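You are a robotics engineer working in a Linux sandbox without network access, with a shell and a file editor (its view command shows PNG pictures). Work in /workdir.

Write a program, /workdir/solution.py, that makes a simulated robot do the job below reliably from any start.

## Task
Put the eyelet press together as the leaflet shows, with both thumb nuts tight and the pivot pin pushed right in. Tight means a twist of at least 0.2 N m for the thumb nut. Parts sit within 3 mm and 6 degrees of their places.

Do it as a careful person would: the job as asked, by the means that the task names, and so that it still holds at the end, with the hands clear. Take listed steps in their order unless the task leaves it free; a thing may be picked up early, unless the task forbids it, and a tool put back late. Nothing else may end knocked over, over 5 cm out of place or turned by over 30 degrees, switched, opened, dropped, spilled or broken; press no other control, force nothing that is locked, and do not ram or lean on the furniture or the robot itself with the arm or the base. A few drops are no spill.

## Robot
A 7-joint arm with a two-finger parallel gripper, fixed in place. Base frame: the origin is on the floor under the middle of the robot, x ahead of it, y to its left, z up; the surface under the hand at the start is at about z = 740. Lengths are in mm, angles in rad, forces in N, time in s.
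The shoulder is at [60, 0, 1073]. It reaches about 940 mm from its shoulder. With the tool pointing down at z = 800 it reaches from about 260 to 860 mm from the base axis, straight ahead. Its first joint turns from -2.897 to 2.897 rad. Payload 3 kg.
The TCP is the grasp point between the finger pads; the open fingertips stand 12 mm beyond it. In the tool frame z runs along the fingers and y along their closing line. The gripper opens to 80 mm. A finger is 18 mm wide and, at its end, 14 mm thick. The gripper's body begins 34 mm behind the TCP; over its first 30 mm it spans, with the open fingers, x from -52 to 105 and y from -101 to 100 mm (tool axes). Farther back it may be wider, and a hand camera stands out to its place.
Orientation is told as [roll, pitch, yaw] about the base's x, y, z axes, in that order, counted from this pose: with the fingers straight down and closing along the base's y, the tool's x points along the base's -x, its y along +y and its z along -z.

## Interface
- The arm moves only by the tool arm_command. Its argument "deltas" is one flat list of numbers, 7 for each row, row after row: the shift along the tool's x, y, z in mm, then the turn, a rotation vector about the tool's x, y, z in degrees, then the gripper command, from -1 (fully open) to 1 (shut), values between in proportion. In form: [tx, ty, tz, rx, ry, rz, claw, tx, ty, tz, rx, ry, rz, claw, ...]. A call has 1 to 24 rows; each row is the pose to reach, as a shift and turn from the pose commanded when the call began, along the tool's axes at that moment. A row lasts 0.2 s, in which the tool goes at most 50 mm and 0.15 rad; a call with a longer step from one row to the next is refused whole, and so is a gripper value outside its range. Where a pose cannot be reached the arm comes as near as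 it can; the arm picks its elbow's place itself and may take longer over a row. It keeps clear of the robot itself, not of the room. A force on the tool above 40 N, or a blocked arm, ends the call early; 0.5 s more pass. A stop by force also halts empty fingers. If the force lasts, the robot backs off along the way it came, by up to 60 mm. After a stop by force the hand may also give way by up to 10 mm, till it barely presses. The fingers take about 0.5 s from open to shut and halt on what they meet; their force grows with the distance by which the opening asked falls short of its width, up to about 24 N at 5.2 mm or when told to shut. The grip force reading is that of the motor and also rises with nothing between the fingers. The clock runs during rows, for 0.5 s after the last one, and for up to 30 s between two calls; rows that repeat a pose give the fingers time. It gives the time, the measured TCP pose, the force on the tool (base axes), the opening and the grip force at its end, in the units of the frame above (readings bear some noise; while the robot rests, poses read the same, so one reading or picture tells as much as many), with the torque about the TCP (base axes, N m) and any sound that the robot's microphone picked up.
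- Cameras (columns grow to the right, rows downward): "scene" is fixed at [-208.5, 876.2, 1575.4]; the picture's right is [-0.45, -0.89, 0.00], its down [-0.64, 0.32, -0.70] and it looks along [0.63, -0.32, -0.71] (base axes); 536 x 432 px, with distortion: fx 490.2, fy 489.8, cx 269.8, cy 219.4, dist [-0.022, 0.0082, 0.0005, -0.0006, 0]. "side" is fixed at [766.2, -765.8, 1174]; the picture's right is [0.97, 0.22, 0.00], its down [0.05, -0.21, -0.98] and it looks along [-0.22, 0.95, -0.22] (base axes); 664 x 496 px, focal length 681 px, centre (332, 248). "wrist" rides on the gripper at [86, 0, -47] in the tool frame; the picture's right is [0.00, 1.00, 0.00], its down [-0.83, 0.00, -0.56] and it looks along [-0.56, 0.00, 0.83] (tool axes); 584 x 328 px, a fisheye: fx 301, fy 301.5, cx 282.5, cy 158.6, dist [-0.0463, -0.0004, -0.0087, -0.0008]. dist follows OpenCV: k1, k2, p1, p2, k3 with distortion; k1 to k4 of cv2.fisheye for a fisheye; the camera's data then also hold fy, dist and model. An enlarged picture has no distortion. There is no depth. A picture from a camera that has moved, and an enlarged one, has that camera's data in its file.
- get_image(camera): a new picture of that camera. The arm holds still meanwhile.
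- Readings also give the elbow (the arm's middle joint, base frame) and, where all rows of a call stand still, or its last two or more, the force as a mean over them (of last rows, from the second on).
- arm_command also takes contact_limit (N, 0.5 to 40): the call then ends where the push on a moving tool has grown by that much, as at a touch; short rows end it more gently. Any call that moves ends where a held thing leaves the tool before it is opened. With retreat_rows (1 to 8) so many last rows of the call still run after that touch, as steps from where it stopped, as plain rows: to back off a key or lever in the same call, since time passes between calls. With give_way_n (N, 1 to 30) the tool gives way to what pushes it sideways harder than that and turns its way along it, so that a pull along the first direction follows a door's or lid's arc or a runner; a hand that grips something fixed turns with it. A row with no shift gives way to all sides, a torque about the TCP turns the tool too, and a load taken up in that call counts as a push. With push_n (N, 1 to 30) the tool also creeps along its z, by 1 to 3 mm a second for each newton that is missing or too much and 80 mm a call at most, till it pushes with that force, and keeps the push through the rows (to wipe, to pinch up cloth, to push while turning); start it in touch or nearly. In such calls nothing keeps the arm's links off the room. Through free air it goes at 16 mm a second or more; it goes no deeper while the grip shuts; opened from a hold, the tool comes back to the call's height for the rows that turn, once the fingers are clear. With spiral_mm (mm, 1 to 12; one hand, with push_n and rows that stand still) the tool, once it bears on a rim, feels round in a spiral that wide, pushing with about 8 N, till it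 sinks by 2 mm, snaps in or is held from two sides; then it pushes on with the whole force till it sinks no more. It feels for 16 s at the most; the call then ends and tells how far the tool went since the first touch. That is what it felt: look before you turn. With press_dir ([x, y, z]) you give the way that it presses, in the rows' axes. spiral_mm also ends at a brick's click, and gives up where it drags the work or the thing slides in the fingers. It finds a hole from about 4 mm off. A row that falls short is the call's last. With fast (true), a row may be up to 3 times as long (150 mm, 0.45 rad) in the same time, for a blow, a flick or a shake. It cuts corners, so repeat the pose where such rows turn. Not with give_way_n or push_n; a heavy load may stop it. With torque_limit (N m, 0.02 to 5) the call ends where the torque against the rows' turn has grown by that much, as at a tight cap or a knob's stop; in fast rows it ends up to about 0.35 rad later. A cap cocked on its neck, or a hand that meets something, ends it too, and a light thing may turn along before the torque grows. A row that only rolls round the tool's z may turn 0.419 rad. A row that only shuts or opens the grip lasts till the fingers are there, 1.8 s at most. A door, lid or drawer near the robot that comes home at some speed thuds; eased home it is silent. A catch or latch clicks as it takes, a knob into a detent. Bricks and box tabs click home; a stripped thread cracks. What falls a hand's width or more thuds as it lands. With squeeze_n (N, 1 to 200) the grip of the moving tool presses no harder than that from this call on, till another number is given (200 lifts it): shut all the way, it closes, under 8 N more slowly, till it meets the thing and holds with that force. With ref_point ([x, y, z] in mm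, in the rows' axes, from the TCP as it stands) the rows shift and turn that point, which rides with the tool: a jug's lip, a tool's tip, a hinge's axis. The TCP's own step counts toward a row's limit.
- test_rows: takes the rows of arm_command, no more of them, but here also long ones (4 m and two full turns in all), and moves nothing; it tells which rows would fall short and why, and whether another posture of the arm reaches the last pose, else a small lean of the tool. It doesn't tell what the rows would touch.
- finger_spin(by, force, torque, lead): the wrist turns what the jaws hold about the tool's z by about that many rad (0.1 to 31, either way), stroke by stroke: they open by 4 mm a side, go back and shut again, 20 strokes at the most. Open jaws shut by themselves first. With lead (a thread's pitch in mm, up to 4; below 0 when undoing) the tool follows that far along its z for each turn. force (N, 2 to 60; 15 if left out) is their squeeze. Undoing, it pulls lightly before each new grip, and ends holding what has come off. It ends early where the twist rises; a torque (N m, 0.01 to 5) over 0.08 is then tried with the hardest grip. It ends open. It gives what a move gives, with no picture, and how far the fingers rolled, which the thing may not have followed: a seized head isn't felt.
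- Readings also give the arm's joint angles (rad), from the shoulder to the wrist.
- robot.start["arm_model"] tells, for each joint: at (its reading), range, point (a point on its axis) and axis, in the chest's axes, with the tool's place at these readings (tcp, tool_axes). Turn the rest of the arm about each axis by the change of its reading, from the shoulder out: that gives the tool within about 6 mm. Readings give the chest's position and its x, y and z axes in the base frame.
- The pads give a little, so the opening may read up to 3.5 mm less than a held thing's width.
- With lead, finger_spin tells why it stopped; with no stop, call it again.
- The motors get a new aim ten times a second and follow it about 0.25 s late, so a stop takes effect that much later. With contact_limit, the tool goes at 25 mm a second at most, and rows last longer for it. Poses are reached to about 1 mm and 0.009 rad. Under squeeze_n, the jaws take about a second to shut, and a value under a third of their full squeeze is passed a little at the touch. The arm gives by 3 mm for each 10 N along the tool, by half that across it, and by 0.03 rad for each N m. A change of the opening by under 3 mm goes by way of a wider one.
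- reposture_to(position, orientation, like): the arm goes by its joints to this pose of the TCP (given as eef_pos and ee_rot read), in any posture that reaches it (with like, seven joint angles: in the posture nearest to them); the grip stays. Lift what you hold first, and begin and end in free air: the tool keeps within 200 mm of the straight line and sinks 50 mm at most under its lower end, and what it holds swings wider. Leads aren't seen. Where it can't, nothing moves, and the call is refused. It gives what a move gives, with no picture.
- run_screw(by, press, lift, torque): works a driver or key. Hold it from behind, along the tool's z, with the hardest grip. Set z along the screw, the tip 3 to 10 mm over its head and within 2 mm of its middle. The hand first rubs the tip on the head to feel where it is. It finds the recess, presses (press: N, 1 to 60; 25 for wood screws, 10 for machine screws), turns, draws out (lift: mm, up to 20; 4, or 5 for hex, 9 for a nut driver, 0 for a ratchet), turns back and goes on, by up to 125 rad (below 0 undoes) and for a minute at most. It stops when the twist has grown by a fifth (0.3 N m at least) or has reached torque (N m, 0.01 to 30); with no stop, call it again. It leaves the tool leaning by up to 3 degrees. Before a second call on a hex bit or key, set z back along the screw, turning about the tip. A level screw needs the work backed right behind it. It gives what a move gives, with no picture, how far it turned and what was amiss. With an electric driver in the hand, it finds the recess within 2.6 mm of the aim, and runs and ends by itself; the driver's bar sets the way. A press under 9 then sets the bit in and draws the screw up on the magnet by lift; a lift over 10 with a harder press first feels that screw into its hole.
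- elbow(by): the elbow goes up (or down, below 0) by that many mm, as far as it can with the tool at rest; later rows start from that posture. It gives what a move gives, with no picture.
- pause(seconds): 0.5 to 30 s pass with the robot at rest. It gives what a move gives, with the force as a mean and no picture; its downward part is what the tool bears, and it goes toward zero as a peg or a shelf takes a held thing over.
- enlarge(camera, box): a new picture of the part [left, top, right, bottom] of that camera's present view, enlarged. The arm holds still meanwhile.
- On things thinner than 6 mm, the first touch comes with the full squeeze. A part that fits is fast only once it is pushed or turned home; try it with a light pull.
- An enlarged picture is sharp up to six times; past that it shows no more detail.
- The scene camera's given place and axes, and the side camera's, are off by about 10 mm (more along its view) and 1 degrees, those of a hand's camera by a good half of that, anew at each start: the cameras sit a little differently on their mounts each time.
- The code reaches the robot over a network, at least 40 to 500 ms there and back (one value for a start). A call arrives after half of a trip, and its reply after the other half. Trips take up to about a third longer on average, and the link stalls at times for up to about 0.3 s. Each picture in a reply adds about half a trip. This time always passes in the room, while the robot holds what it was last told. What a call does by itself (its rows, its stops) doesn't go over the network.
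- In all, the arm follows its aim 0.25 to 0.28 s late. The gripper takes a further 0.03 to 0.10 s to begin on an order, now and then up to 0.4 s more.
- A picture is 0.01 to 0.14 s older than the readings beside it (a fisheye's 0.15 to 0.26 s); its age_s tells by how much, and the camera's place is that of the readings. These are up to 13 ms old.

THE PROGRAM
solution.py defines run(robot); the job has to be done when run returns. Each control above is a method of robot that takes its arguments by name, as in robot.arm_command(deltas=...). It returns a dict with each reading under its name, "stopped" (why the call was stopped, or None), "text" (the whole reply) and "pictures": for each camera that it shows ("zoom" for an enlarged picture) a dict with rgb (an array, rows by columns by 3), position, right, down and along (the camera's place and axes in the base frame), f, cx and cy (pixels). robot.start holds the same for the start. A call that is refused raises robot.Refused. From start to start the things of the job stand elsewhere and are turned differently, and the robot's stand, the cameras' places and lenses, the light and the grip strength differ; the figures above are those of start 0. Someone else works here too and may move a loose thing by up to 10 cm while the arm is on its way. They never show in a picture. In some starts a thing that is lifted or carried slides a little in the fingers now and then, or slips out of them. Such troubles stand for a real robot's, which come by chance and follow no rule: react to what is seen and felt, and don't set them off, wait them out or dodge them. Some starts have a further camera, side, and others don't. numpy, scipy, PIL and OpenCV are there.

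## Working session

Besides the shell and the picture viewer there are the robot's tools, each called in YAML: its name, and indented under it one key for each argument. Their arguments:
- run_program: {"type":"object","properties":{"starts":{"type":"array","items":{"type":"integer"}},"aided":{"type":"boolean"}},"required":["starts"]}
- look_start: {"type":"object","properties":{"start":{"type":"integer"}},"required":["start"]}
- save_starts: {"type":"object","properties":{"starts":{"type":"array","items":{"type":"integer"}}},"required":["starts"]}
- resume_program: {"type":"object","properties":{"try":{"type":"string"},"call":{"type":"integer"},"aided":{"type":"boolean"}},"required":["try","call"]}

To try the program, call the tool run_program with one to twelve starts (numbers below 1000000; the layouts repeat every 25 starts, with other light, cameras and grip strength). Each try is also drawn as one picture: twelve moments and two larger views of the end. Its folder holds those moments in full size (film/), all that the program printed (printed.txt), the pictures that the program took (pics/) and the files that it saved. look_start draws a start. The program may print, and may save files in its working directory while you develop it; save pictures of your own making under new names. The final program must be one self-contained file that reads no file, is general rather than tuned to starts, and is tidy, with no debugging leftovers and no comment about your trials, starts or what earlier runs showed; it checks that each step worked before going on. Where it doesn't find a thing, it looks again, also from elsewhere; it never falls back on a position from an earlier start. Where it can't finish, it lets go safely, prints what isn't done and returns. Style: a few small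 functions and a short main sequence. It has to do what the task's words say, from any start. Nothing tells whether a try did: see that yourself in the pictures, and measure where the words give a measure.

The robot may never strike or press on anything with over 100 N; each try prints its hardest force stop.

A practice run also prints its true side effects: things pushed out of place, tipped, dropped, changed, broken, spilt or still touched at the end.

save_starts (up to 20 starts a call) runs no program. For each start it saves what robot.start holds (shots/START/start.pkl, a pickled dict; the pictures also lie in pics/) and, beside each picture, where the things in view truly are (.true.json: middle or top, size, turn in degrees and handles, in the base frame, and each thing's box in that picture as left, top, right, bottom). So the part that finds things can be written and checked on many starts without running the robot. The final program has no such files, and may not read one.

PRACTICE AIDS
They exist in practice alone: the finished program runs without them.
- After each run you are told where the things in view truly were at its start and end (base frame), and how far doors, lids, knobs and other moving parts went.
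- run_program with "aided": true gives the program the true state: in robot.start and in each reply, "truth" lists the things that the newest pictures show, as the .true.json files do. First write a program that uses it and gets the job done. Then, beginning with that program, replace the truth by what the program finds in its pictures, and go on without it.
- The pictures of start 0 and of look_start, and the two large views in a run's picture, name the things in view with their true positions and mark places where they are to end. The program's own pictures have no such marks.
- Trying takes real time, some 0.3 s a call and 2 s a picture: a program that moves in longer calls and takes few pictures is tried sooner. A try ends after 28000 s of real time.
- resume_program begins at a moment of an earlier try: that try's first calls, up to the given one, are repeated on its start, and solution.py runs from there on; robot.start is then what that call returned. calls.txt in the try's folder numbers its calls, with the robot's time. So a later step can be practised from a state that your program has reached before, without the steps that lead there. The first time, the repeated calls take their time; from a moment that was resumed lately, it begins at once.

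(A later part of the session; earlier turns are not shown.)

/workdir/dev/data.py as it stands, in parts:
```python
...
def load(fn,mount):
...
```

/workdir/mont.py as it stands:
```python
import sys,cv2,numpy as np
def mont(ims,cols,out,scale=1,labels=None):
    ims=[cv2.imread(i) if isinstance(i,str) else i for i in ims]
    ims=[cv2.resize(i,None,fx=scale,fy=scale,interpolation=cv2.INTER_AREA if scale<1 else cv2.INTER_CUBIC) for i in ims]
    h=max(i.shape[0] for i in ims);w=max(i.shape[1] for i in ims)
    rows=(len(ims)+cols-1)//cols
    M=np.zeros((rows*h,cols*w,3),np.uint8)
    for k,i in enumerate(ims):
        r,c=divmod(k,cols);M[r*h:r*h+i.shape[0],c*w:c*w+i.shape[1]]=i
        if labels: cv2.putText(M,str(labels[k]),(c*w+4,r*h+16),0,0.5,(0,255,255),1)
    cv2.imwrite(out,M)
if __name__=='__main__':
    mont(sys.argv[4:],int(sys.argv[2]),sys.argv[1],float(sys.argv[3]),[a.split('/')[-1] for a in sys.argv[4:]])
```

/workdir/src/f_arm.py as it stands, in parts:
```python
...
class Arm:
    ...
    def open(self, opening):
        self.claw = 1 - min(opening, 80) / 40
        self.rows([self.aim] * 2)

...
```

```bash
cd /workdir && cat dev/data.py | head -60; python - <<'E'
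import pickle,numpy as np
for s in (7,14):
    st,log,fits,states=pickle.load(open(f'runs/015_start{s}/log.pkl','rb'))
    for n,k,r in log[-3:]:
        print(n,{a:(np.round(np.reshape(b,(-1,7)),1).tolist() if a=='deltas' else b) for a,b in k.items()})
        print(r['text'])
        print([ (t['name'],t.get('middle')) for t in r.get('truth',[]) if 'gauge' in t['name'] or 'column' in t['name']])
E
cat runs/015_start12/printed.txt | head; ls runs/015_start12 | grep -v "^v0"
```

```text
import pickle,sys,glob,time
for f in sorted(glob.glob('/workdir/src/*.py')): exec(compile(open(f).read(),f,'exec'))
note=show=scene_shot=checkpoint=lambda *a:None
sys.path.insert(0,'/workdir')
from mont import mont
np.set_printoptions(precision=2,suppress=True,linewidth=170)
def logfile(s): return [f for f in sorted(glob.glob(f'/workdir/runs/0[01][019]_start{s}/log.pkl'))][-1]
def cam_pose(p): return pose(Rotation.from_matrix(np.c_[p['right'],p['down'],p['along']]).as_matrix(),p['position'])
def load(fn,mount):
    st,log=pickle.load(open(fn,'rb'));V={};r=st;tr={}
    for i,l in enumerate(log):
        if 'eef_pos' in l[2]: r=l[2]
        for t in l[2].get('truth') or []:
            tr[t['name'] if t['name']!='thumb nut' else t['name']+str(round(t['centre'][0]/10))+str(round(t['centre'][1]/10))]=t
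        if l[0]=='enlarge' and l[1]['camera']=='wrist':
            p=l[2]['pictures']['zoom']
            V.setdefault(l[4],[]).append(View(p,cam_pose(p)@inv(MOUNT),mount,r['grip_width'],l[4]=='survey'))
    return st,V,tr
def draw(im,v,shape,T,col=(255,0,255),r=10):
    i,l,px,ac=v.edges(shape,T)
    for p in px: cv2.circle(im,tuple((p*16).astype(int)),r,col,-1,cv2.LINE_AA,4)
    return im
def overlay(v,shape,T,crop=False,dots=True):
    im=v.rgb[...,::-1].copy()
    if not crop: return draw(im,v,shape,T)
    i,l,px,ac=v.edges(shape,T);al=v.project(apply(T,shape.corners))
    al=np.clip(al,0,v.size)
    c=(al.min(0)+al.max(0))/2;h=(al.max(0)-al.min(0)).max()/2+15;s=crop/(2*h)
    im=cv2.warpAffine(im,np.array([[s,0,crop/2-s*c[0]],[0,s,crop/2-s*c[1]]]),(crop,crop),flags=cv2.INTER_CUBIC)
    for p in px[:len(px)*dots]: cv2.circle(im,tuple((((p-c)*s+crop/2)*16).astype(int)),10,(255,0,255),-1,cv2.LINE_AA,4)
    return im
def unpack(p,mount=None):
    v=View(dict(rgb=cv2.imdecode(p['jpg'],1),f=p['f'],cx=p['cx'],cy=p['cy']),p['tool'],p['mount'].copy() if mount is None else mount,p['opening'],p['wide'])
    v.hand={k:((hand_shape(p['opening']-4,False) if k=='fingers' else SHAPES[k]),T) for k,T in p['hand'].items()}
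    return v
def runlog(r): return pickle.load(open(glob.glob(f'/workdir/runs/{r}*/log.pkl')[0] if not r[-1].isdigit() or '_' not in r else f'/workdir/runs/{r}/log.pkl','rb'))
def fitviews(f,mount=None):
    n,tag,name,pv,score,T,was,poses,table=f;vs=[unpack(p,mount) for p in pv]
    for v in vs: v.screens=[(SHAPES[k],U) for k,U in poses.items() if k!=name]+[t for k,t in v.hand.items() if k!=name]
    return vs
arm_command {'deltas': [[0.0, 0.0, 0.0, -0.0, 0.0, -0.0, 1.0], [0.0, 0.0, 0.0, -0.0, 0.0, -0.0, 1.0], [0.0, 0.0, 0.0, -0.0, 0.0, -0.0, 1.0]], 'squeeze_n': 200}
time_s: 222.2
eef_pos: [562.8, 406.1, 779.5]
ee_rot: [-0.152, -0.072, 2.15]
wrist_force: [-0.2, -0.2, -0.5]
mean force: [-0.14, 0.18, 0.39]
wrist_torque: [0.02, -0.01, 0.01]
grip_width: 27.6
finger_force: 43.9
joint angles: [0.665, 0.695, 0.016, 1.93, 0.133, 0.363, -1.588]
elbow: [268.6, 163.9, 1263.6]
joints allow a turn about the tool's z of: [4.189, -2.793]
chest position: [-0.1, 0.1, 1073.0]
chest axes: [[1.0, 0.0, 0.0], [0.0, 1.0, 0.0], [0.0, 0.0, 1.0]]
[('edge gauge', None), ('column block', None)]
arm_command {'deltas': [[-0.3, -0.6, -3.6, -0.0, 0.0, -0.0, 1.0], [-0.5, -1.1, -7.2, -0.0, 0.0, -0.0, 1.0], [-0.8, -1.7, -10.8, -0.0, 0.0, -0.0, 1.0], [-1.0, -2.2, -14.3, -0.0, 0.0, -0.0, 1.0], [-1.3, -2.8, -17.9, -0.0, 0.0, -0.0, 1.0], [-1.6, -3.3, -21.5, -0.0, 0.0, -0.0, 1.0], [-1.8, -3.9, -25.1, -0.0, 0.0, -0.0, 1.0], [-2.1, -4.4, -28.7, -0.0, 0.0, -0.0, 1.0], [-2.3, -5.0, -32.3, -0.0, 0.0, -0.0, 1.0], [-2.6, -5.5, -35.8, -0.0, 0.0, -0.0, 1.0], [-2.9, -6.1, -39.4, -0.0, 0.0, -0.0, 1.0]]}
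time_s: 225.2
eef_pos: [562.3, 406.0, 818.9]
ee_rot: [-0.152, -0.07, 2.15]
wrist_force: [-0.1, 0.2, -0.1]
wrist_torque: [0.01, 0.01, 0.02]
grip_width: 27.6
finger_force: 43.7
joint angles: [0.667, 0.606, 0.012, 1.957, 0.117, 0.424, -1.571]
elbow: [255.3, 153.9, 1288.2]
joints allow a turn about the tool's z of: [4.189, -2.793]
chest position: [-0.1, 0.1, 1073.0]
chest axes: [[1.0, 0.0, 0.0], [0.0, 1.0, 0.0], [0.0, 0.0, 1.0]]
[('edge gauge', None), ('column block', None)]
arm_command {'deltas': [[-1.3, -2.7, -17.3, -0.0, 0.0, -0.0, 1.0], [-2.5, -5.3, -34.7, -0.0, 0.0, -0.0, 1.0], [-3.8, -8.0, -52.0, -0.0, 0.0, -0.0, 1.0], [-5.0, -10.7, -69.4, -0.0, 0.0, -0.0, 1.0], [-6.3, -13.4, -86.7, -0.0, 0.0, -0.0, 1.0], [-7.6, -16.0, -104.1, -0.0, 0.0, -0.0, 1.0], [-8.8, -18.7, -121.4, -0.0, 0.0, -0.0, 1.0], [-10.1, -21.4, -138.8, -0.0, 0.0, -0.0, 1.0]]}
time_s: 227.6
eef_pos: [560.8, 407.3, 921.4]
ee_rot: [-0.155, -0.072, 2.15]
wrist_force: [0.5, 0.6, 1.3]
wrist_torque: [-0.01, 0.03, -0.01]
grip_width: 0.0
finger_force: 34.1
joint angles: [0.684, 0.405, -0.009, 1.97, 0.103, 0.607, -1.548]
elbow: [214.5, 127.9, 1333.1]
joints allow a turn about the tool's z of: [4.189, -2.793]
chest position: [-0.2, -0.0, 1073.0]
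chest axes: [[1.0, 0.0, 0.0001], [0.0, 1.0, 0.0001], [-0.0001, -0.0001, 1.0]]
stopped in row 8: the held thing left the tool; the commanded pose is now the measured one
[('edge gauge', None), ('column block', None)]
arm_command {'deltas': [[0.0, 0.0, 0.0, -0.0, 0.0, 0.0, 1.0], [0.0, 0.0, 0.0, -0.0, 0.0, 0.0, 1.0], [0.0, 0.0, 0.0, -0.0, 0.0, 0.0, 1.0]], 'squeeze_n': 200}
time_s: 360.2
eef_pos: [422.0, 649.9, 797.5]
ee_rot: [0.002, 0.004, 2.061]
wrist_force: [-0.4, -0.8, 0.4]
mean force: [-0.02, 0.19, 0.12]
wrist_torque: [-0.02, 0.07, 0.0]
grip_width: 34.1
finger_force: 32.7
joint angles: [1.028, 0.969, 0.049, 1.288, -0.054, 0.89, -0.972]
elbow: [215.4, 262.9, 1183.4]
joints allow a turn about the tool's z of: [3.316, -2.967]
chest position: [-0.1, -0.0, 1072.9]
chest axes: [[1.0, 0.0, 0.0], [0.0, 1.0, 0.0], [0.0, 0.0, 1.0]]
[('edge gauge', None), ('column block', None)]
arm_command {'deltas': [[-0.0, -0.0, -4.0, -0.0, 0.0, 0.0, 1.0], [-0.0, -0.0, -8.0, -0.0, 0.0, 0.0, 1.0], [-0.0, -0.0, -12.0, -0.0, 0.0, 0.0, 1.0], [-0.0, -0.0, -16.0, -0.0, 0.0, 0.0, 1.0], [-0.0, -0.0, -20.0, -0.0, 0.0, 0.0, 1.0], [-0.0, -0.0, -24.0, -0.0, 0.0, 0.0, 1.0], [-0.0, -0.0, -28.0, -0.0, 0.0, 0.0, 1.0], [-0.0, -0.0, -32.0, -0.0, 0.0, 0.0, 1.0], [-0.0, -0.0, -36.0, -0.0, 0.0, 0.0, 1.0], [-0.0, -0.0, -40.0, -0.0, 0.0, 0.0, 1.0]]}
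time_s: 362.8
eef_pos: [421.2, 650.1, 837.8]
ee_rot: [0.0, 0.004, 2.061]
wrist_force: [0.2, 1.1, -4.3]
wrist_torque: [-0.04, -0.04, -0.03]
grip_width: 34.1
finger_force: 33.2
joint angles: [1.044, 0.894, 0.03, 1.314, -0.031, 0.935, -0.981]
elbow: [210.5, 258.5, 1208.0]
joints allow a turn about the tool's z of: [3.316, -2.967]
chest position: [-0.0, 0.1, 1072.9]
chest axes: [[1.0, 0.0, -0.0001], [0.0, 1.0, -0.0001], [0.0001, 0.0001, 1.0]]
[('edge gauge', None), ('column block', None)]
arm_command {'deltas': [[-0.0, -0.0, -17.4, -0.0, 0.0, 0.0, 1.0], [-0.0, -0.0, -34.9, -0.0, 0.0, 0.0, 1.0], [-0.0, -0.0, -52.3, -0.0, 0.0, 0.0, 1.0], [-0.0, -0.0, -69.8, -0.0, 0.0, 0.0, 1.0], [-0.0, -0.0, -87.2, -0.0, 0.0, 0.0, 1.0], [-0.0, -0.0, -104.7, -0.0, 0.0, 0.0, 1.0], [-0.0, -0.0, -122.1, -0.0, 0.0, 0.0, 1.0]]}
time_s: 365.0
eef_pos: [421.8, 650.9, 959.4]
ee_rot: [0.0, 0.004, 2.061]
wrist_force: [1.0, 0.0, -0.2]
wrist_torque: [-0.01, 0.0, -0.04]
grip_width: 0.1
finger_force: 24.5
joint angles: [1.03, 0.738, 0.051, 1.262, -0.04, 1.145, -0.977]
elbow: [197.5, 234.7, 1249.3]
joints allow a turn about the tool's z of: [3.316, -2.793]
chest position: [-0.0, -0.0, 1072.9]
chest axes: [[1.0, 0.0, -0.0001], [0.0, 1.0, 0.0], [0.0001, 0.0, 1.0]]
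heard: thud
[('edge gauge', None), ('column block', None)]
calls.txt
film
film.png
log.pkl
out.txt
pics
printed.txt
s008_scene.jpg
solution.py
```

View /workdir/runs/015_start12/film.png

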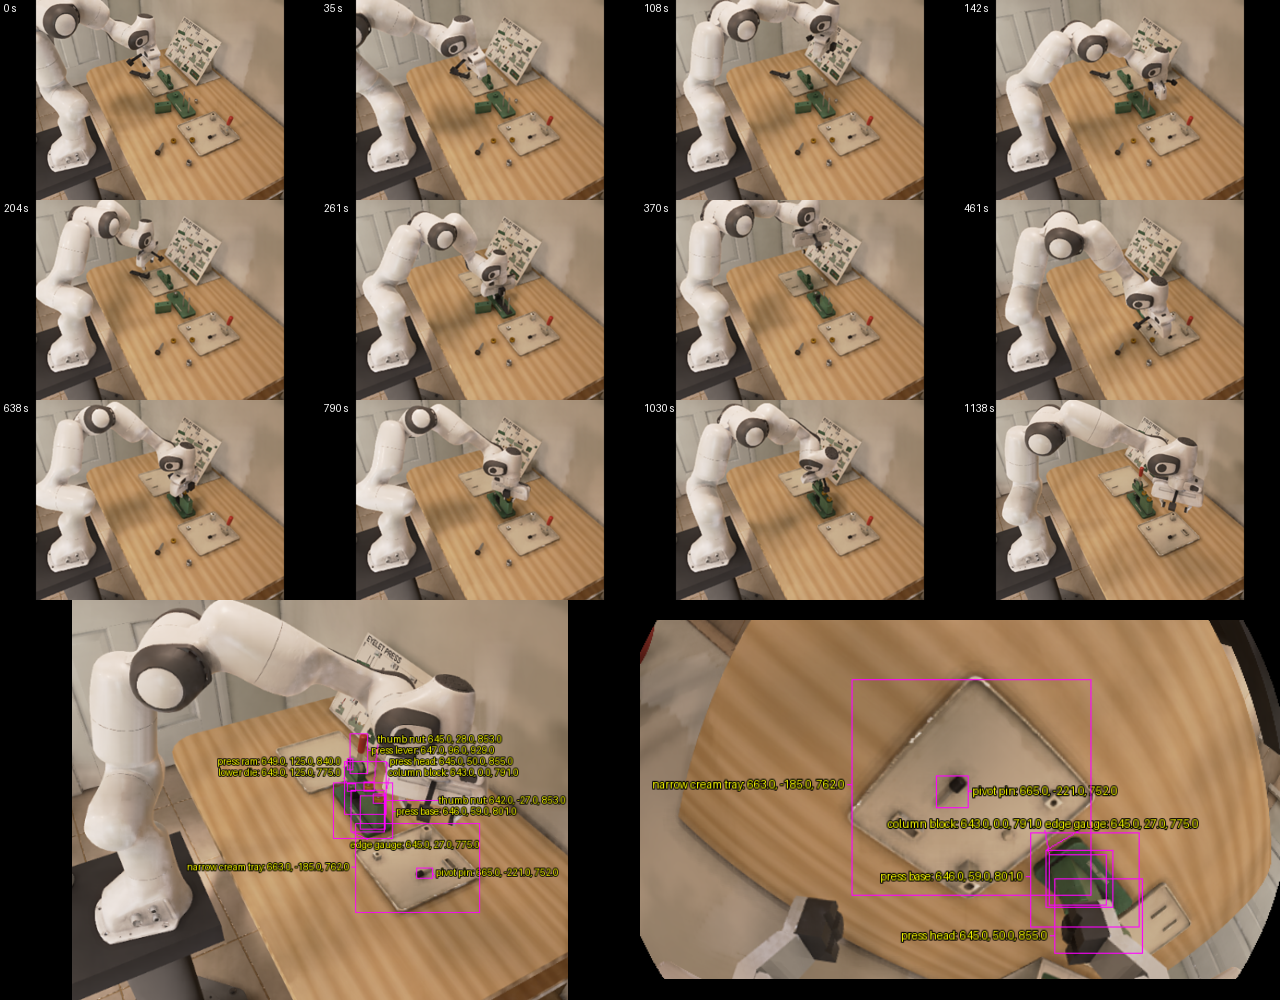

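```bash
cd /workdir && python - <<'E'
import pickle,numpy as np
st,log,fits,states=pickle.load(open(f'runs/015_start12/log.pkl','rb'))
print(log[270][2].get('truth'))
for i in list(range(218,284))+list(range(348,392)):
    n,k,r=log[i]
    t=[(np.round(t['centre'],1).tolist(),t.get('turn')) for t in r.get('truth',[]) if t['name'] in('thumb nut','press base')]
    print(i+1,n,r.get('wrist_torque'),r.get('grip_width'),r.get('finger_force'),r.get('ee_rot'),t,r.get('stopped'))
E
```

```text
[{'name': 'press base', 'centre': [646.0, 60.0, 801.0], 'size': [215.0, 85.0, 123.0], 'yaw': -93.0, 'tilt': 0, 'foot_top_z': [740.0, 863.0]}, {'name': 'lower die', 'centre': [649.0, 125.0, 775.0], 'size': [20.0, 20.0, 29.0], 'yaw': -46.0, 'tilt': 0, 'foot_top_z': [761.0, 790.0]}, {'name': 'edge gauge', 'centre': [645.0, 27.0, 775.0], 'size': [142.0, 34.0, 34.0], 'yaw': -93.0, 'tilt': 0, 'foot_top_z': [758.0, 792.0]}, {'name': 'column block', 'centre': [643.0, 0.0, 791.0], 'size': [89.0, 34.0, 55.0], 'yaw': -93.0, 'tilt': 0, 'foot_top_z': [764.0, 819.0]}, {'name': 'press head', 'centre': [645.0, 50.0, 855.0], 'size': [189.0, 34.0, 72.0], 'yaw': -93.0, 'tilt': 0, 'foot_top_z': [819.0, 891.0]}, {'name': 'return spring', 'centre': [477.0, -304.0, 751.0], 'size': [24.0, 24.0, 22.0], 'yaw': 125.0, 'tilt': 0, 'foot_top_z': [740.0, 762.0]}, {'name': 'press ram', 'centre': [400.0, -168.0, 750.0], 'size': [26.0, 26.0, 76.0], 'yaw': -49.0, 'tilt': 83, 'foot_top_z': [731.0, 768.0]}, {'name': 'press lever', 'centre': [738.0, -219.0, 809.0], 'size': [74.0, 21.0, 129.0], 'yaw': -90.0, 'tilt': 0, 'foot_top_z': [744.0, 873.0]}, {'name': 'pivot pin', 'centre': [665.0, -221.0, 752.0], 'size': [16.0, 16.0, 46.0], 'yaw': -90.0, 'tilt': 90, 'foot_top_z': [743.0, 761.0]}, {'name': 'thumb nut', 'centre': [478.0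, -158.0, 748.0], 'size': [26.0, 25.0, 16.0], 'yaw': -11.0, 'tilt': 0, 'foot_top_z': [740.0, 756.0]}, {'name': 'thumb nut', 'centre': [645.0, 28.0, 853.0], 'size': [26.0, 25.0, 16.0], 'yaw': 45.0, 'tilt': 0, 'foot_top_z': [845.0, 861.0]}, {'name': 'narrow cream tray', 'centre': [663.0, -185.0, 762.0], 'size': [220.0, 240.0, 44.0], 'yaw': -90.0, 'tilt': 0, 'foot_top_z': [740.0, 784.0]}, {'name': 'wide cream tray', 'centre': [663.0, 315.0, 746.0], 'size': [250.0, 240.0, 12.0], 'yaw': -90.0, 'tilt': 0, 'foot_top_z': [740.0, 752.0]}, {'name': 'eyelet press leaflet', 'centre': [918.0, 380.0, 873.0], 'size': [420.0, 193.0, 265.0], 'yaw': -90.0, 'tilt': 0, 'foot_top_z': [740.0, 1005.0]}]
219 arm_command [-0.01, -0.01, 0.02] 24.2 38.0 [0.0, -0.012, -1.353] [([646.0, 60.0, 801.0], None), ([478.0, -158.0, 748.0], None), ([645.0, 29.0, 862.0], None)] None
220 arm_command [0.03, -0.01, -0.01] 24.2 38.2 [0.002, -0.012, -1.353] [([646.0, 60.0, 801.0], None), ([478.0, -158.0, 748.0], None), ([645.0, 29.0, 860.0], None)] None
221 arm_command [0.02, -0.02, -0.05] 24.2 38.0 [0.002, -0.012, -1.353] [([646.0, 60.0, 801.0], None), ([478.0, -158.0, 748.0], None), ([645.0, 29.0, 860.0], None)] None
222 enlarge None None None None [([646.0, 60.0, 801.0], None), ([478.0, -158.0, 748.0], None), ([645.0, 29.0, 860.0], None)] None
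223 arm_command [0.0, 0.01, 0.0] 34.2 0.1 [-0.003, -0.014, -0.658] [([646.0, 60.0, 801.0], None), ([478.0, -158.0, 748.0], None), ([645.0, 29.0, 860.0], None)] None
224 arm_command [0.07, 0.02, -0.01] 24.7 10.7 [0.007, -0.004, -2.574] [([646.0, 60.0, 801.0], None), ([478.0, -158.0, 748.0], None), ([645.0, 29.0, 860.0], None)] None
225 arm_command [-0.03, 0.0, -0.01] 33.6 0.1 [-0.004, -0.01, -0.653] [([646.0, 60.0, 801.0], None), ([478.0, -158.0, 748.0], None), ([645.0, 29.0, 860.0], None)] None
226 arm_command [0.09, 0.06, -0.02] 24.8 10.1 [0.009, -0.004, -2.576] [([646.0, 60.0, 801.0], None), ([478.0, -158.0, 748.0], None), ([645.0, 29.0, 860.0], None)] None
227 arm_command [0.02, 0.01, -0.02] 33.8 0.1 [-0.005, -0.01, -0.653] [([646.0, 60.0, 801.0], None), ([478.0, -158.0, 748.0], None), ([645.0, 29.0, 860.0], None)] None
228 arm_command [0.01, 0.04, -0.01] 24.7 10.6 [0.009, -0.003, -2.579] [([646.0, 60.0, 801.0], None), ([478.0, -158.0, 748.0], None), ([645.0, 29.0, 859.0], None)] None
229 arm_command [0.0, -0.01, 0.0] 33.8 0.1 [-0.002, -0.01, -0.654] [([646.0, 60.0, 801.0], None), ([478.0, -158.0, 748.0], None), ([645.0, 29.0, 859.0], None)] None
230 arm_command [0.04, -0.02, -0.03] 24.6 10.4 [0.009, 0.0, -2.578] [([646.0, 60.0, 801.0], None), ([478.0, -158.0, 748.0], None), ([645.0, 29.0, 859.0], None)] None
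231 arm_command [-0.01, -0.02, -0.02] 33.8 0.1 [-0.002, -0.012, -0.656] [([646.0, 60.0, 801.0], None), ([478.0, -158.0, 748.0], None), ([645.0, 29.0, 859.0], None)] None
232 arm_command [0.11, 0.05, 0.0] 24.5 10.0 [0.011, -0.002, -2.58] [([646.0, 60.0, 801.0], None), ([478.0, -158.0, 748.0], None), ([645.0, 28.0, 859.0], None)] None
233 arm_command [-0.02, 0.02, 0.01] 33.4 0.1 [-0.005, -0.012, -0.651] [([646.0, 60.0, 801.0], None), ([478.0, -158.0, 748.0], None), ([645.0, 28.0, 859.0], None)] None
234 arm_command [0.07, 0.03, 0.0] 24.3 10.0 [0.007, 0.0, -2.578] [([646.0, 60.0, 801.0], None), ([478.0, -158.0, 748.0], None), ([645.0, 28.0, 858.0], None)] None
235 arm_command [0.01, 0.01, 0.01] 33.6 0.1 [-0.002, -0.009, -0.654] [([646.0, 60.0, 801.0], None), ([478.0, -158.0, 748.0], None), ([645.0, 28.0, 858.0], None)] None
236 arm_command [0.0, 0.02, -0.03] 24.6 10.4 [0.01, -0.003, -2.58] [([646.0, 60.0, 801.0], None), ([478.0, -158.0, 748.0], None), ([645.0, 28.0, 858.0], None)] None
237 arm_command [-0.02, 0.01, -0.02] 33.5 0.1 [-0.007, -0.011, -0.651] [([646.0, 60.0, 801.0], None), ([478.0, -158.0, 748.0], None), ([645.0, 28.0, 858.0], None)] None
238 arm_command [0.08, 0.04, -0.03] 24.7 10.9 [0.01, -0.002, -2.583] [([646.0, 60.0, 801.0], None), ([478.0, -158.0, 748.0], None), ([645.0, 28.0, 857.0], None)] None
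239 arm_command [0.03, 0.01, 0.0] 33.6 0.1 [-0.003, -0.012, -0.653] [([646.0, 60.0, 801.0], None), ([478.0, -158.0, 748.0], None), ([645.0, 28.0, 857.0], None)] None
240 arm_command [0.03, 0.01, -0.01] 24.4 11.2 [0.007, 0.0, -2.578] [([646.0, 60.0, 801.0], None), ([478.0, -158.0, 748.0], None), ([645.0, 28.0, 857.0], None)] None
241 arm_command [-0.03, -0.01, 0.01] 33.8 0.1 [-0.005, -0.011, -0.653] [([646.0, 60.0, 801.0], None), ([478.0, -158.0, 748.0], None), ([645.0, 28.0, 857.0], None)] None
242 arm_command [0.06, 0.06, -0.04] 24.7 9.7 [0.009, -0.005, -2.58] [([646.0, 60.0, 801.0], None), ([478.0, -158.0, 748.0], None), ([645.0, 28.0, 857.0], None)] None
243 arm_command [0.02, 0.01, -0.02] 33.4 0.0 [-0.009, -0.009, -0.651] [([646.0, 60.0, 801.0], None), ([478.0, -158.0, 748.0], None), ([645.0, 28.0, 857.0], None)] None
244 arm_command [0.07, 0.05, -0.04] 24.5 11.6 [0.007, -0.003, -2.581] [([646.0, 60.0, 801.0], None), ([478.0, -158.0, 748.0], None), ([645.0, 28.0, 856.0], None)] None
245 arm_command [-0.02, 0.02, 0.0] 33.8 0.1 [-0.003, -0.01, -0.655] [([646.0, 60.0, 801.0], None), ([478.0, -158.0, 748.0], None), ([645.0, 28.0, 856.0], None)] None
246 arm_command [0.07, 0.03, 0.02] 24.4 9.5 [0.009, -0.004, -2.574] [([646.0, 60.0, 801.0], None), ([478.0, -158.0, 748.0], None), ([645.0, 28.0, 856.0], None)] None
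247 arm_command [-0.02, 0.02, -0.03] 33.5 0.0 [-0.004, -0.009, -0.653] [([646.0, 60.0, 801.0], None), ([478.0, -158.0, 748.0], None), ([645.0, 28.0, 856.0], None)] None
248 arm_command [0.02, 0.06, -0.01] 24.4 11.5 [0.007, -0.005, -2.583] [([646.0, 60.0, 801.0], None), ([478.0, -158.0, 748.0], None), ([645.0, 28.0, 856.0], None)] None
249 arm_command [0.01, 0.04, -0.02] 33.6 0.0 [-0.003, -0.012, -0.655] [([646.0, 60.0, 801.0], None), ([478.0, -158.0, 748.0], None), ([645.0, 28.0, 856.0], None)] None
250 arm_command [0.13, 0.09, -0.01] 24.7 10.1 [0.012, -0.003, -2.578] [([646.0, 60.0, 801.0], None), ([478.0, -158.0, 748.0], None), ([645.0, 28.0, 855.0], None)] None
251 arm_command [-0.02, -0.03, 0.0] 33.5 0.1 [-0.003, -0.008, -0.651] [([646.0, 60.0, 801.0], None), ([478.0, -158.0, 748.0], None), ([645.0, 28.0, 855.0], None)] None
252 arm_command [0.07, -0.03, -0.03] 24.7 9.9 [0.005, -0.002, -2.578] [([646.0, 60.0, 801.0], None), ([478.0, -158.0, 748.0], None), ([645.0, 28.0, 855.0], None)] None
253 arm_command [0.01, 0.01, 0.01] 33.6 0.0 [-0.007, -0.011, -0.653] [([646.0, 60.0, 801.0], None), ([478.0, -158.0, 748.0], None), ([645.0, 28.0, 855.0], None)] None
254 arm_command [0.07, 0.02, -0.04] 24.8 10.2 [0.007, 0.002, -2.578] [([646.0, 60.0, 801.0], None), ([478.0, -158.0, 748.0], None), ([645.0, 28.0, 854.0], None)] None
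255 arm_command [0.01, -0.01, 0.0] 33.8 0.2 [0.0, -0.012, -0.654] [([646.0, 60.0, 801.0], None), ([478.0, -158.0, 748.0], None), ([645.0, 28.0, 854.0], None)] None
256 arm_command [0.03, 0.07, -0.04] 24.6 10.6 [0.01, -0.004, -2.58] [([646.0, 60.0, 801.0], None), ([478.0, -158.0, 748.0], None), ([645.0, 28.0, 854.0], None)] None
257 arm_command [0.01, 0.0, 0.0] 33.4 0.0 [-0.005, -0.012, -0.653] [([646.0, 60.0, 801.0], None), ([478.0, -158.0, 748.0], None), ([645.0, 28.0, 854.0], None)] None
258 arm_command [0.1, 0.05, -0.02] 24.8 10.1 [0.007, 0.0, -2.583] [([646.0, 60.0, 801.0], None), ([478.0, -158.0, 748.0], None), ([645.0, 28.0, 854.0], None)] None
259 arm_command [0.01, -0.01, -0.04] 33.5 0.1 [-0.007, -0.007, -0.651] [([646.0, 60.0, 801.0], None), ([478.0, -158.0, 748.0], None), ([645.0, 28.0, 854.0], None)] None
260 arm_command [0.02, 0.04, -0.03] 24.6 10.2 [0.011, -0.005, -2.577] [([646.0, 60.0, 801.0], None), ([478.0, -158.0, 748.0], None), ([645.0, 28.0, 853.0], None)] None
261 arm_command [0.02, -0.04, 0.05] 33.5 0.1 [-0.007, -0.014, -0.653] [([646.0, 60.0, 801.0], None), ([478.0, -158.0, 748.0], None), ([645.0, 28.0, 853.0], None)] None
262 arm_command [0.07, 0.02, -0.1] 24.8 10.2 [0.012, -0.003, -2.578] [([646.0, 60.0, 801.0], None), ([478.0, -158.0, 748.0], None), ([645.0, 28.0, 853.0], None)] None
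263 arm_command [0.0, 0.01, -0.03] 33.6 0.0 [-0.005, -0.012, -0.653] [([646.0, 60.0, 801.0], None), ([478.0, -158.0, 748.0], None), ([645.0, 28.0, 853.0], None)] None
264 arm_command [0.02, -0.02, -0.03] 25.0 10.9 [-0.002, -0.012, -0.855] [([646.0, 60.0, 801.0], None), ([478.0, -158.0, 748.0], None), ([645.0, 28.0, 853.0], None)] stopped in row 4: the torque grew by the amount asked; the commanded pose is now the measured one
265 arm_command [0.01, -0.01, -0.08] 24.4 36.2 [-0.004, -0.012, -0.859] [([646.0, 60.0, 801.0], None), ([478.0, -158.0, 748.0], None), ([645.0, 28.0, 853.0], None)] None
266 arm_command [-0.08, -0.09, 0.06] 24.3 35.3 [-0.002, -0.012, -0.895] [([646.0, 60.0, 801.0], None), ([478.0, -158.0, 748.0], None), ([645.0, 28.0, 853.0], None)] None
267 arm_command [0.0, -0.04, 0.13] 24.3 35.8 [0.0, -0.012, -0.939] [([646.0, 60.0, 801.0], None), ([478.0, -158.0, 748.0], None), ([645.0, 28.0, 853.0], None)] None
268 arm_command [-0.03, 0.03, 0.12] 24.3 35.9 [0.0, -0.012, -0.981] [([646.0, 60.0, 801.0], None), ([478.0, -158.0, 748.0], None), ([645.0, 28.0, 853.0], None)] None
269 arm_command [-0.02, -0.1, 0.13] 24.3 36.1 [0.0, -0.012, -1.023] [([646.0, 60.0, 801.0], None), ([478.0, -158.0, 748.0], None), ([645.0, 28.0, 853.0], None)] None
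270 arm_command [0.01, 0.0, 0.23] 24.3 35.8 [0.0, -0.013, -1.068] [([646.0, 60.0, 801.0], None), ([478.0, -158.0, 748.0], None), ([645.0, 28.0, 853.0], None)] None
271 arm_command [0.05, 0.09, 0.26] 24.3 35.6 [0.0, -0.012, -1.107] [([646.0, 60.0, 801.0], None), ([478.0, -158.0, 748.0], None), ([645.0, 28.0, 853.0], None)] None
272 arm_command [0.07, 0.13, 0.21] 24.3 36.3 [0.0, -0.013, -1.149] [([646.0, 60.0, 801.0], None), ([478.0, -158.0, 748.0], None), ([645.0, 28.0, 853.0], None)] None
273 arm_command [0.0, 0.03, 0.37] 24.3 36.4 [0.0, -0.012, -1.192] [([646.0, 60.0, 801.0], None), ([478.0, -158.0, 748.0], None), ([645.0, 28.0, 853.0], None)] None
274 arm_command [-0.02, 0.01, -0.01] 38.6 0.1 [0.0, -0.012, -1.203] [([646.0, 60.0, 801.0], None), ([478.0, -158.0, 748.0], None), ([645.0, 28.0, 853.0], None)] None
275 arm_command [-0.03, 0.0, -0.01] 38.6 0.0 [0.0, -0.012, -1.203] [([646.0, 60.0, 801.0], None), ([478.0, -158.0, 748.0], None), ([645.0, 28.0, 853.0], None)] None
276 arm_command [0.02, -0.02, 0.02] 38.6 0.1 [0.0, -0.012, -1.203] [([646.0, 60.0, 801.0], None), ([478.0, -158.0, 748.0], None), ([645.0, 28.0, 853.0], None)] None
277 arm_command [-0.01, 0.02, -0.02] 79.9 0.1 [0.0, -0.012, -1.203] [([646.0, 60.0, 801.0], None), ([478.0, -158.0, 748.0], None), ([645.0, 28.0, 853.0], None)] None
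278 reposture_to [0.01, 0.04, 0.03] 79.9 0.1 [-0.003, 0.087, -1.002] [([646.0, 60.0, 801.0], None), ([478.0, -158.0, 748.0], None), ([645.0, 28.0, 853.0], None)] None
279 enlarge None None None None [([646.0, 60.0, 801.0], None), ([478.0, -158.0, 748.0], None), ([645.0, 28.0, 853.0], None)] None
280 reposture_to [-0.03, 0.0, 0.04] 79.9 0.1 [-0.002, 0.091, 1.091] [([646.0, 60.0, 801.0], None), ([478.0, -158.0, 748.0], None), ([645.0, 28.0, 853.0], None)] None
281 enlarge None None None None [([646.0, 60.0, 801.0], None), ([478.0, -158.0, 748.0], None), ([645.0, 28.0, 853.0], None)] None
282 reposture_to [0.0, -0.02, -0.01] 79.9 0.0 [0.0, 0.085, -1.37] [([646.0, 60.0, 801.0], None), ([478.0, -158.0, 748.0], None), ([645.0, 28.0, 853.0], None)] None
283 enlarge None None None None [([646.0, 60.0, 801.0], None), ([478.0, -158.0, 748.0], None), ([645.0, 28.0, 853.0], None)] None
284 reposture_to [0.01, 0.0, 0.01] 79.9 0.1 [-0.002, 0.089, 0.723] [([646.0, 60.0, 801.0], None), ([478.0, -158.0, 748.0], None), ([645.0, 28.0, 853.0], None)] None
349 arm_command [-0.01, 0.0, -0.05] 33.7 0.0 [-0.002, -0.002, -0.648] [([646.0, 59.0, 801.0], None), ([642.0, -27.0, 854.0], None), ([644.0, 28.0, 853.0], None)] None
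350 arm_command [0.01, 0.02, -0.03] 24.6 10.5 [0.0, -0.002, -2.578] [([646.0, 59.0, 801.0], None), ([642.0, -27.0, 853.0], None), ([644.0, 28.0, 853.0], None)] None
351 arm_command [0.08, -0.01, 0.05] 33.3 0.1 [-0.002, -0.002, -0.648] [([646.0, 59.0, 801.0], None), ([642.0, -27.0, 853.0], None), ([644.0, 28.0, 853.0], None)] None
352 arm_command [0.06, 0.1, 0.01] 24.4 10.3 [0.0, 0.0, -2.582] [([646.0, 59.0, 801.0], None), ([642.0, -27.0, 853.0], None), ([644.0, 28.0, 853.0], None)] None
353 arm_command [0.07, -0.04, -0.02] 33.4 0.6 [-0.002, 0.0, -0.644] [([646.0, 59.0, 801.0], None), ([642.0, -27.0, 853.0], None), ([644.0, 28.0, 853.0], None)] None
354 arm_command [0.01, 0.03, -0.03] 25.1 10.7 [0.0, 0.0, -1.155] [([646.0, 59.0, 801.0], None), ([642.0, -27.0, 853.0], None), ([644.0, 28.0, 853.0], None)] stopped in row 5: the torque grew by the amount asked; the commanded pose is now the measured one
355 arm_command [0.03, -0.03, -0.07] 24.4 36.9 [0.0, 0.0, -1.157] [([646.0, 59.0, 801.0], None), ([642.0, -27.0, 853.0], None), ([644.0, 28.0, 853.0], None)] None
356 arm_command [-0.06, 0.06, 0.06] 24.3 36.8 [0.0, -0.002, -1.199] [([646.0, 59.0, 801.0], None), ([642.0, -27.0, 853.0], None), ([644.0, 28.0, 853.0], None)] None
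357 arm_command [-0.08, 0.14, 0.08] 24.3 36.4 [0.0, 0.0, -1.242] [([646.0, 59.0, 801.0], None), ([642.0, -27.0, 853.0], None), ([644.0, 28.0, 853.0], None)] None
358 arm_command [-0.01, 0.15, 0.08] 24.3 36.0 [0.0, -0.002, -1.281] [([646.0, 59.0, 801.0], None), ([642.0, -27.0, 853.0], None), ([644.0, 28.0, 853.0], None)] None
359 arm_command [-0.03, -0.15, 0.05] 24.3 37.0 [0.0, -0.002, -1.323] [([646.0, 59.0, 801.0], None), ([642.0, -27.0, 853.0], None), ([644.0, 28.0, 853.0], None)] None
360 arm_command [0.1, 0.12, 0.12] 24.3 36.6 [0.0, 0.0, -1.367] [([646.0, 59.0, 801.0], None), ([642.0, -27.0, 853.0], None), ([644.0, 28.0, 853.0], None)] None
361 arm_command [-0.06, -0.07, 0.29] 24.3 36.5 [0.0, 0.0, -1.407] [([646.0, 59.0, 801.0], None), ([642.0, -27.0, 853.0], None), ([644.0, 28.0, 853.0], None)] None
362 arm_command [-0.06, 0.0, 0.11] 24.3 36.8 [0.0, 0.0, -1.456] [([646.0, 59.0, 801.0], None), ([642.0, -27.0, 853.0], None), ([644.0, 28.0, 853.0], None)] None
363 arm_command [-0.09, -0.23, 0.26] 24.3 36.3 [0.0, 0.0, -1.496] [([646.0, 59.0, 801.0], None), ([642.0, -27.0, 853.0], None), ([644.0, 28.0, 853.0], None)] None
364 arm_command [-0.11, -0.21, 0.24] 24.3 36.0 [0.0, 0.0, -1.538] [([646.0, 59.0, 801.0], None), ([642.0, -27.0, 853.0], None), ([644.0, 28.0, 853.0], None)] None
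365 arm_command [-0.09, -0.13, 0.26] 24.4 36.6 [0.0, 0.0, -1.583] [([646.0, 59.0, 801.0], None), ([642.0, -27.0, 853.0], None), ([644.0, 28.0, 853.0], None)] None
366 arm_command [-0.06, -0.1, 0.25] 24.5 37.1 [0.0, 0.0, -1.627] [([646.0, 59.0, 801.0], None), ([642.0, -27.0, 853.0], None), ([644.0, 28.0, 853.0], None)] None
367 arm_command [0.08, 0.22, 0.24] 24.5 37.0 [0.0, 0.0, -1.672] [([646.0, 59.0, 801.0], None), ([642.0, -27.0, 853.0], None), ([644.0, 28.0, 853.0], None)] None
368 arm_command [0.04, 0.01, -0.03] 34.4 0.0 [-0.001, -0.005, -0.651] [([646.0, 59.0, 801.0], None), ([642.0, -27.0, 853.0], None), ([644.0, 28.0, 853.0], None)] None
369 arm_command [0.02, -0.08, 0.07] 25.8 12.8 [0.0, -0.005, -1.147] [([646.0, 59.0, 801.0], None), ([642.0, -27.0, 853.0], None), ([644.0, 28.0, 853.0], None)] stopped in row 4: the torque grew by the amount asked; the commanded pose is now the measured one
370 arm_command [0.06, 0.02, 0.14] 25.0 36.2 [0.0, -0.005, -1.145] [([646.0, 59.0, 801.0], None), ([642.0, -27.0, 853.0], None), ([644.0, 28.0, 853.0], None)] None
371 arm_command [0.07, -0.11, 0.19] 25.2 37.2 [0.0, -0.005, -1.185] [([646.0, 59.0, 801.0], None), ([642.0, -27.0, 853.0], None), ([644.0, 28.0, 853.0], None)] None
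372 arm_command [-0.04, 0.17, 0.21] 25.3 36.7 [0.0, -0.005, -1.23] [([646.0, 59.0, 801.0], None), ([642.0, -27.0, 853.0], None), ([644.0, 28.0, 853.0], None)] None
373 arm_command [0.02, 0.07, 0.15] 25.3 37.6 [0.0, -0.005, -1.276] [([646.0, 59.0, 801.0], None), ([642.0, -27.0, 853.0], None), ([644.0, 28.0, 853.0], None)] None
374 arm_command [0.05, -0.13, 0.13] 25.3 37.6 [0.0, -0.005, -1.321] [([646.0, 59.0, 801.0], None), ([642.0, -27.0, 853.0], None), ([645.0, 28.0, 853.0], None)] None
375 arm_command [0.01, -0.22, 0.03] 25.3 37.1 [0.0, -0.005, -1.367] [([646.0, 59.0, 801.0], None), ([642.0, -27.0, 853.0], None), ([645.0, 28.0, 853.0], None)] None
376 arm_command [0.0, -0.25, -0.01] 25.2 37.1 [0.0, -0.005, -1.412] [([646.0, 59.0, 801.0], None), ([642.0, -27.0, 853.0], None), ([645.0, 28.0, 853.0], None)] None
377 arm_command [0.07, -0.18, -0.02] 24.9 35.8 [0.0, -0.005, -1.452] [([646.0, 59.0, 801.0], None), ([642.0, -27.0, 853.0], None), ([645.0, 28.0, 853.0], None)] None
378 arm_command [-0.02, 0.14, -0.01] 25.0 35.1 [0.0, -0.005, -1.501] [([646.0, 59.0, 801.0], None), ([642.0, -27.0, 853.0], None), ([645.0, 28.0, 853.0], None)] None
379 arm_command [0.03, 0.01, -0.1] 24.6 34.6 [0.0, -0.005, -1.543] [([646.0, 59.0, 801.0], None), ([642.0, -27.0, 853.0], None), ([645.0, 28.0, 853.0], None)] None
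380 arm_command [0.0, -0.14, -0.01] 24.2 34.2 [0.0, -0.005, -1.584] [([646.0, 59.0, 801.0], None), ([642.0, -27.0, 853.0], None), ([645.0, 28.0, 853.0], None)] None
381 arm_command [-0.07, -0.08, 0.22] 24.2 34.2 [0.0, -0.005, -1.623] [([646.0, 59.0, 801.0], None), ([642.0, -27.0, 853.0], None), ([645.0, 28.0, 853.0], None)] None
382 arm_command [0.05, 0.07, 0.35] 24.3 34.6 [0.0, -0.005, -1.662] [([646.0, 59.0, 801.0], None), ([642.0, -27.0, 853.0], None), ([645.0, 28.0, 853.0], None)] None
383 arm_command [-0.02, -0.02, 0.01] 38.6 0.1 [0.0, -0.005, -1.672] [([646.0, 59.0, 801.0], None), ([642.0, -27.0, 853.0], None), ([645.0, 28.0, 853.0], None)] None
384 arm_command [0.02, 0.03, -0.02] 38.6 0.1 [0.0, -0.005, -1.672] [([646.0, 59.0, 801.0], None), ([642.0, -27.0, 853.0], None), ([645.0, 28.0, 853.0], None)] None
385 arm_command [0.0, -0.01, -0.03] 38.6 0.1 [0.0, -0.005, -1.672] [([646.0, 59.0, 801.0], None), ([642.0, -27.0, 853.0], None), ([645.0, 28.0, 853.0], None)] None
386 arm_command [0.03, 0.04, 0.01] 80.0 0.1 [0.0, -0.005, -1.672] [([646.0, 59.0, 801.0], None), ([642.0, -27.0, 853.0], None), ([645.0, 28.0, 853.0], None)] None
387 reposture_to [-0.03, 0.02, -0.02] 80.0 0.1 [0.002, 0.088, -1.087] [([646.0, 59.0, 801.0], None), ([642.0, -27.0, 853.0], None), ([645.0, 28.0, 853.0], None)] None
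388 enlarge None None None None [([646.0, 59.0, 801.0], None), ([642.0, -27.0, 853.0], None), ([645.0, 28.0, 853.0], None)] None
389 reposture_to [0.0, -0.01, 0.01] 80.0 0.0 [0.0, 0.087, 1.004] [([646.0, 59.0, 801.0], None), ([642.0, -27.0, 853.0], None), ([645.0, 28.0, 853.0], None)] None
390 enlarge None None None None [([646.0, 59.0, 801.0], None), ([642.0, -27.0, 853.0], None), ([645.0, 28.0, 853.0], None)] None
391 reposture_to [-0.01, 0.02, 0.0] 80.0 0.0 [0.001, 0.089, -1.616] [([646.0, 59.0, 801.0], None), ([642.0, -27.0, 853.0], None), ([645.0, 28.0, 853.0], None)] None
392 enlarge None None None None [([646.0, 59.0, 801.0], None), ([642.0, -27.0, 853.0], None), ([645.0, 28.0, 853.0], None)] None
```

```bash
cd /workdir && cat > dev/nut.py <<'E'
import pickle,numpy as np,sys
st,log,fits,states=pickle.load(open(f'runs/{sys.argv[1]}/log.pkl','rb'))
for rg in sys.argv[2:]:
  a,b=map(int,rg.split('-'));out=[]
  for i in range(a-1,min(b,len(log))):
    n,k,r=log[i]
    if n!='arm_command' or r['finger_force']<3: continue
    t=min([t for t in r['truth'] if t['name']=='thumb nut'],key=lambda t:np.linalg.norm(np.subtract(t['centre'],r['eef_pos'])))
    out.append(f"{i+1}: h{np.degrees(r['ee_rot'][2]):.0f} n{t['yaw']:.0f} T{r['wrist_torque'][2]:.2f}")
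  print(' | '.join(out))
E
python dev/nut.py 015_start12 222-274 344-383
```

```text
224: h-147 n-40 T-0.01 | 226: h-148 n-147 T-0.02 | 228: h-148 n104 T-0.01 | 230: h-148 n-4 T-0.03 | 232: h-148 n-112 T0.00 | 234: h-148 n141 T0.00 | 236: h-148 n32 T-0.03 | 238: h-148 n-76 T-0.03 | 240: h-148 n177 T-0.01 | 242: h-148 n68 T-0.04 | 244: h-148 n-40 T-0.04 | 246: h-147 n-147 T0.02 | 248: h-148 n104 T-0.01 | 250: h-148 n-4 T-0.01 | 252: h-148 n-111 T-0.03 | 254: h-148 n140 T-0.04 | 256: h-148 n32 T-0.04 | 258: h-148 n-76 T-0.02 | 260: h-148 n177 T-0.03 | 262: h-148 n69 T-0.10 | 264: h-49 n56 T-0.03 | 265: h-49 n56 T-0.08 | 266: h-51 n56 T0.06 | 267: h-54 n54 T0.13 | 268: h-56 n52 T0.12 | 269: h-59 n50 T0.13 | 270: h-61 n47 T0.23 | 271: h-63 n45 T0.26 | 272: h-66 n43 T0.21 | 273: h-68 n41 T0.37
344: h-148 n32 T-0.02 | 346: h-148 n-76 T0.02 | 348: h-148 n177 T0.00 | 350: h-148 n68 T-0.03 | 352: h-148 n-40 T0.01 | 354: h-66 n-70 T-0.03 | 355: h-66 n-69 T-0.07 | 356: h-69 n-70 T0.06 | 357: h-71 n-72 T0.08 | 358: h-73 n-74 T0.08 | 359: h-76 n-75 T0.05 | 360: h-78 n-78 T0.12 | 361: h-81 n-80 T0.29 | 362: h-83 n-82 T0.11 | 363: h-86 n-84 T0.26 | 364: h-88 n-86 T0.24 | 365: h-91 n-88 T0.26 | 366: h-93 n-90 T0.25 | 367: h-96 n-92 T0.24 | 369: h-66 n-92 T0.07 | 370: h-66 n-92 T0.14 | 371: h-68 n-92 T0.19 | 372: h-70 n-92 T0.21 | 373: h-73 n-92 T0.15 | 374: h-76 n-92 T0.13 | 375: h-78 n-92 T0.03 | 376: h-81 n-92 T-0.01 | 377: h-83 n-92 T-0.02 | 378: h-86 n-92 T-0.01 | 379: h-88 n-92 T-0.10 | 380: h-91 n-92 T-0.01 | 381: h-93 n-92 T0.22 | 382: h-95 n-92 T0.35
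```

```bash
cd /workdir && cat > solution.py <<'E'
import numpy as np
def run(robot):
    def nut(r):
        t=min([t for t in r['truth'] if t['name']=='thumb nut'],key=lambda t:np.linalg.norm(np.subtract(t['centre'],r['eef_pos'])))
        b=[t for t in r['truth'] if t['name']=='press base'][0]
        return f"h{np.degrees(r['ee_rot'][2]):.1f} n{t['yaw']:.0f} b{b['yaw']:.0f} w{r['grip_width']} T{r['wrist_torque'][2]:.2f} F{r['wrist_force']} {(r['stopped'] or '')[:18]} {r.get('heard','')}"
    def rows(a,c,**k): return robot.arm_command(deltas=[float(v) for x in a for v in (0,0,0,0,0,x,c)],**k)
    O=1-34/40
    rows([0,20,40,60,80,100,108,108][:1],O); r=rows([-x for x in (20,40,60,80,100,108,108)],O)
    for L in (0.06,0.1,0.15,0.2,0.25,0.3,0.35,0.4,0.5,0.6,0.8):
        r=rows([0,0],1,squeeze_n=200); a=r['wrist_torque'][2]
        r=rows(np.arange(1,25)*1.0,1,torque_limit=L)
        print(L,a,nut(r),[rows([0],1)['wrist_torque'][2] for _ in range(4)])
        if not r['stopped']: print('no stop')
        rows([0,0],O)
        rows([-2.5*min(1,L/0.3)]*2,O)
E
```

```text
(no output)
```

resume_program:
  try: "runs/015_start12"
  call: 262
  aided: true

```text
start 12: the program ran to its end; ended at 745 s after 90 calls; force stops 0; side effects: none; picture: runs/016_start12/film.png
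truly, at the start (base frame, mm): press base middle [646.0, 60.0, 801.0], turned -92.0 degrees; lower die middle [735.0, 37.0, 754.0], turned -179.0 degrees; edge gauge middle [554.0, 429.0, 769.0], turned 124.0 degrees; column block middle [535.0, 64.0, 767.0], turned 163.0 degrees; press head middle [673.0, 300.0, 780.0], turned 87.0 degrees; return spring middle [477.0, -304.0, 751.0], turned 125.0 degrees; press ram middle [400.0, -168.0, 750.0], turned -49.0 degrees; press lever middle [738.0, -219.0, 809.0], turned -90.0 degrees; pivot pin middle [665.0, -221.0, 752.0], turned -90.0 degrees; thumb nut middle [478.0, -158.0, 748.0], turned -11.0 degrees; thumb nut middle [561.0, -198.0, 752.0], turned 137.0 degrees; wide cream tray middle [663.0, 315.0, 746.0], turned -90.0 degrees; narrow cream tray middle [663.0, -185.0, 762.0], turned -90.0 degrees
truly, at the end (base frame, mm): press base middle [646.0, 60.0, 801.0], turned -93.0 degrees; lower die middle [649.0, 125.0, 775.0], turned -46.0 degrees; edge gauge middle [645.0, 27.0, 775.0], turned -93.0 degrees; column block middle [643.0, 0.0, 791.0], turned -93.0 degrees; press head middle [645.0, 50.0, 855.0], turned -93.0 degrees; return spring middle [477.0, -304.0, 751.0], turned 125.0 degrees; press ram middle [400.0, -168.0, 750.0], turned -49.0 degrees; press lever middle [738.0, -219.0, 809.0], turned -90.0 degrees; pivot pin middle [665.0, -221.0, 752.0], turned -90.0 degrees; thumb nut middle [478.0, -158.0, 748.0], turned -11.0 degrees; thumb nut middle [644.0, 28.0, 853.0], turned 34.0 degrees; narrow cream tray middle [663.0, -185.0, 762.0], turned -90.0 degrees; wide cream tray middle [663.0, 315.0, 746.0], turned -90.0 degrees; eyelet press leaflet middle [918.0, 380.0, 873.0], turned -90.0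 degrees
0.06 0.03 h-39.6 n68 b-93 w24.5 T-0.02 F[-1.3, 1.9, 3.0] stopped in row 2:   [-0.01, -0.03, -0.01, 0.0]
0.1 -0.01 h-41.6 n66 b-93 w24.3 T-0.03 F[0.0, -0.3, -0.3] stopped in row 4:   [0.03, -0.01, -0.05, -0.02]
0.15 0.0 h-48.2 n59 b-93 w24.4 T-0.06 F[0.4, 0.2, 0.1] stopped in row 9:   [-0.02, -0.03, 0.0, -0.06]
0.2 0.01 h-53.4 n54 b-93 w24.2 T0.05 F[0.1, 0.7, -0.4] stopped in row 8:   [0.01, -0.02, 0.05, -0.01]
0.25 0.02 h-58.4 n50 b-93 w24.1 T-0.08 F[1.3, -1.5, 0.0] stopped in row 8:   [-0.06, -0.02, -0.04, -0.02]
0.3 -0.06 h-61.1 n47 b-93 w24.2 T-0.16 F[0.8, -0.3, 0.1] stopped in row 7:   [-0.01, -0.04, -0.03, -0.01]
0.35 -0.04 h-64.2 n45 b-93 w24.5 T-0.12 F[0.4, -0.2, 0.0] stopped in row 8:   [-0.07, -0.03, 0.0, 0.04]
0.4 0.0 h-67.4 n42 b-93 w24.2 T-0.07 F[0.6, -0.4, 0.3] stopped in row 8:   [-0.02, -0.03, 0.02, 0.06]
0.5 -0.02 h-73.4 n38 b-93 w24.4 T0.13 F[0.4, -0.1, 0.1] stopped in row 12:  [0.15, 0.19, 0.25, 0.21]
0.6 -0.08 h-94.5 n36 b-93 w25.3 T0.15 F[3.0, 1.4, 0.1]   [0.1, 0.04, 0.08, 0.07]
no stop
0.8 -0.04 h-115.6 n35 b-93 w24.5 T0.34 F[5.3, 0.4, -0.5]   [0.29, 0.32, 0.14, 0.21]
no stop
```

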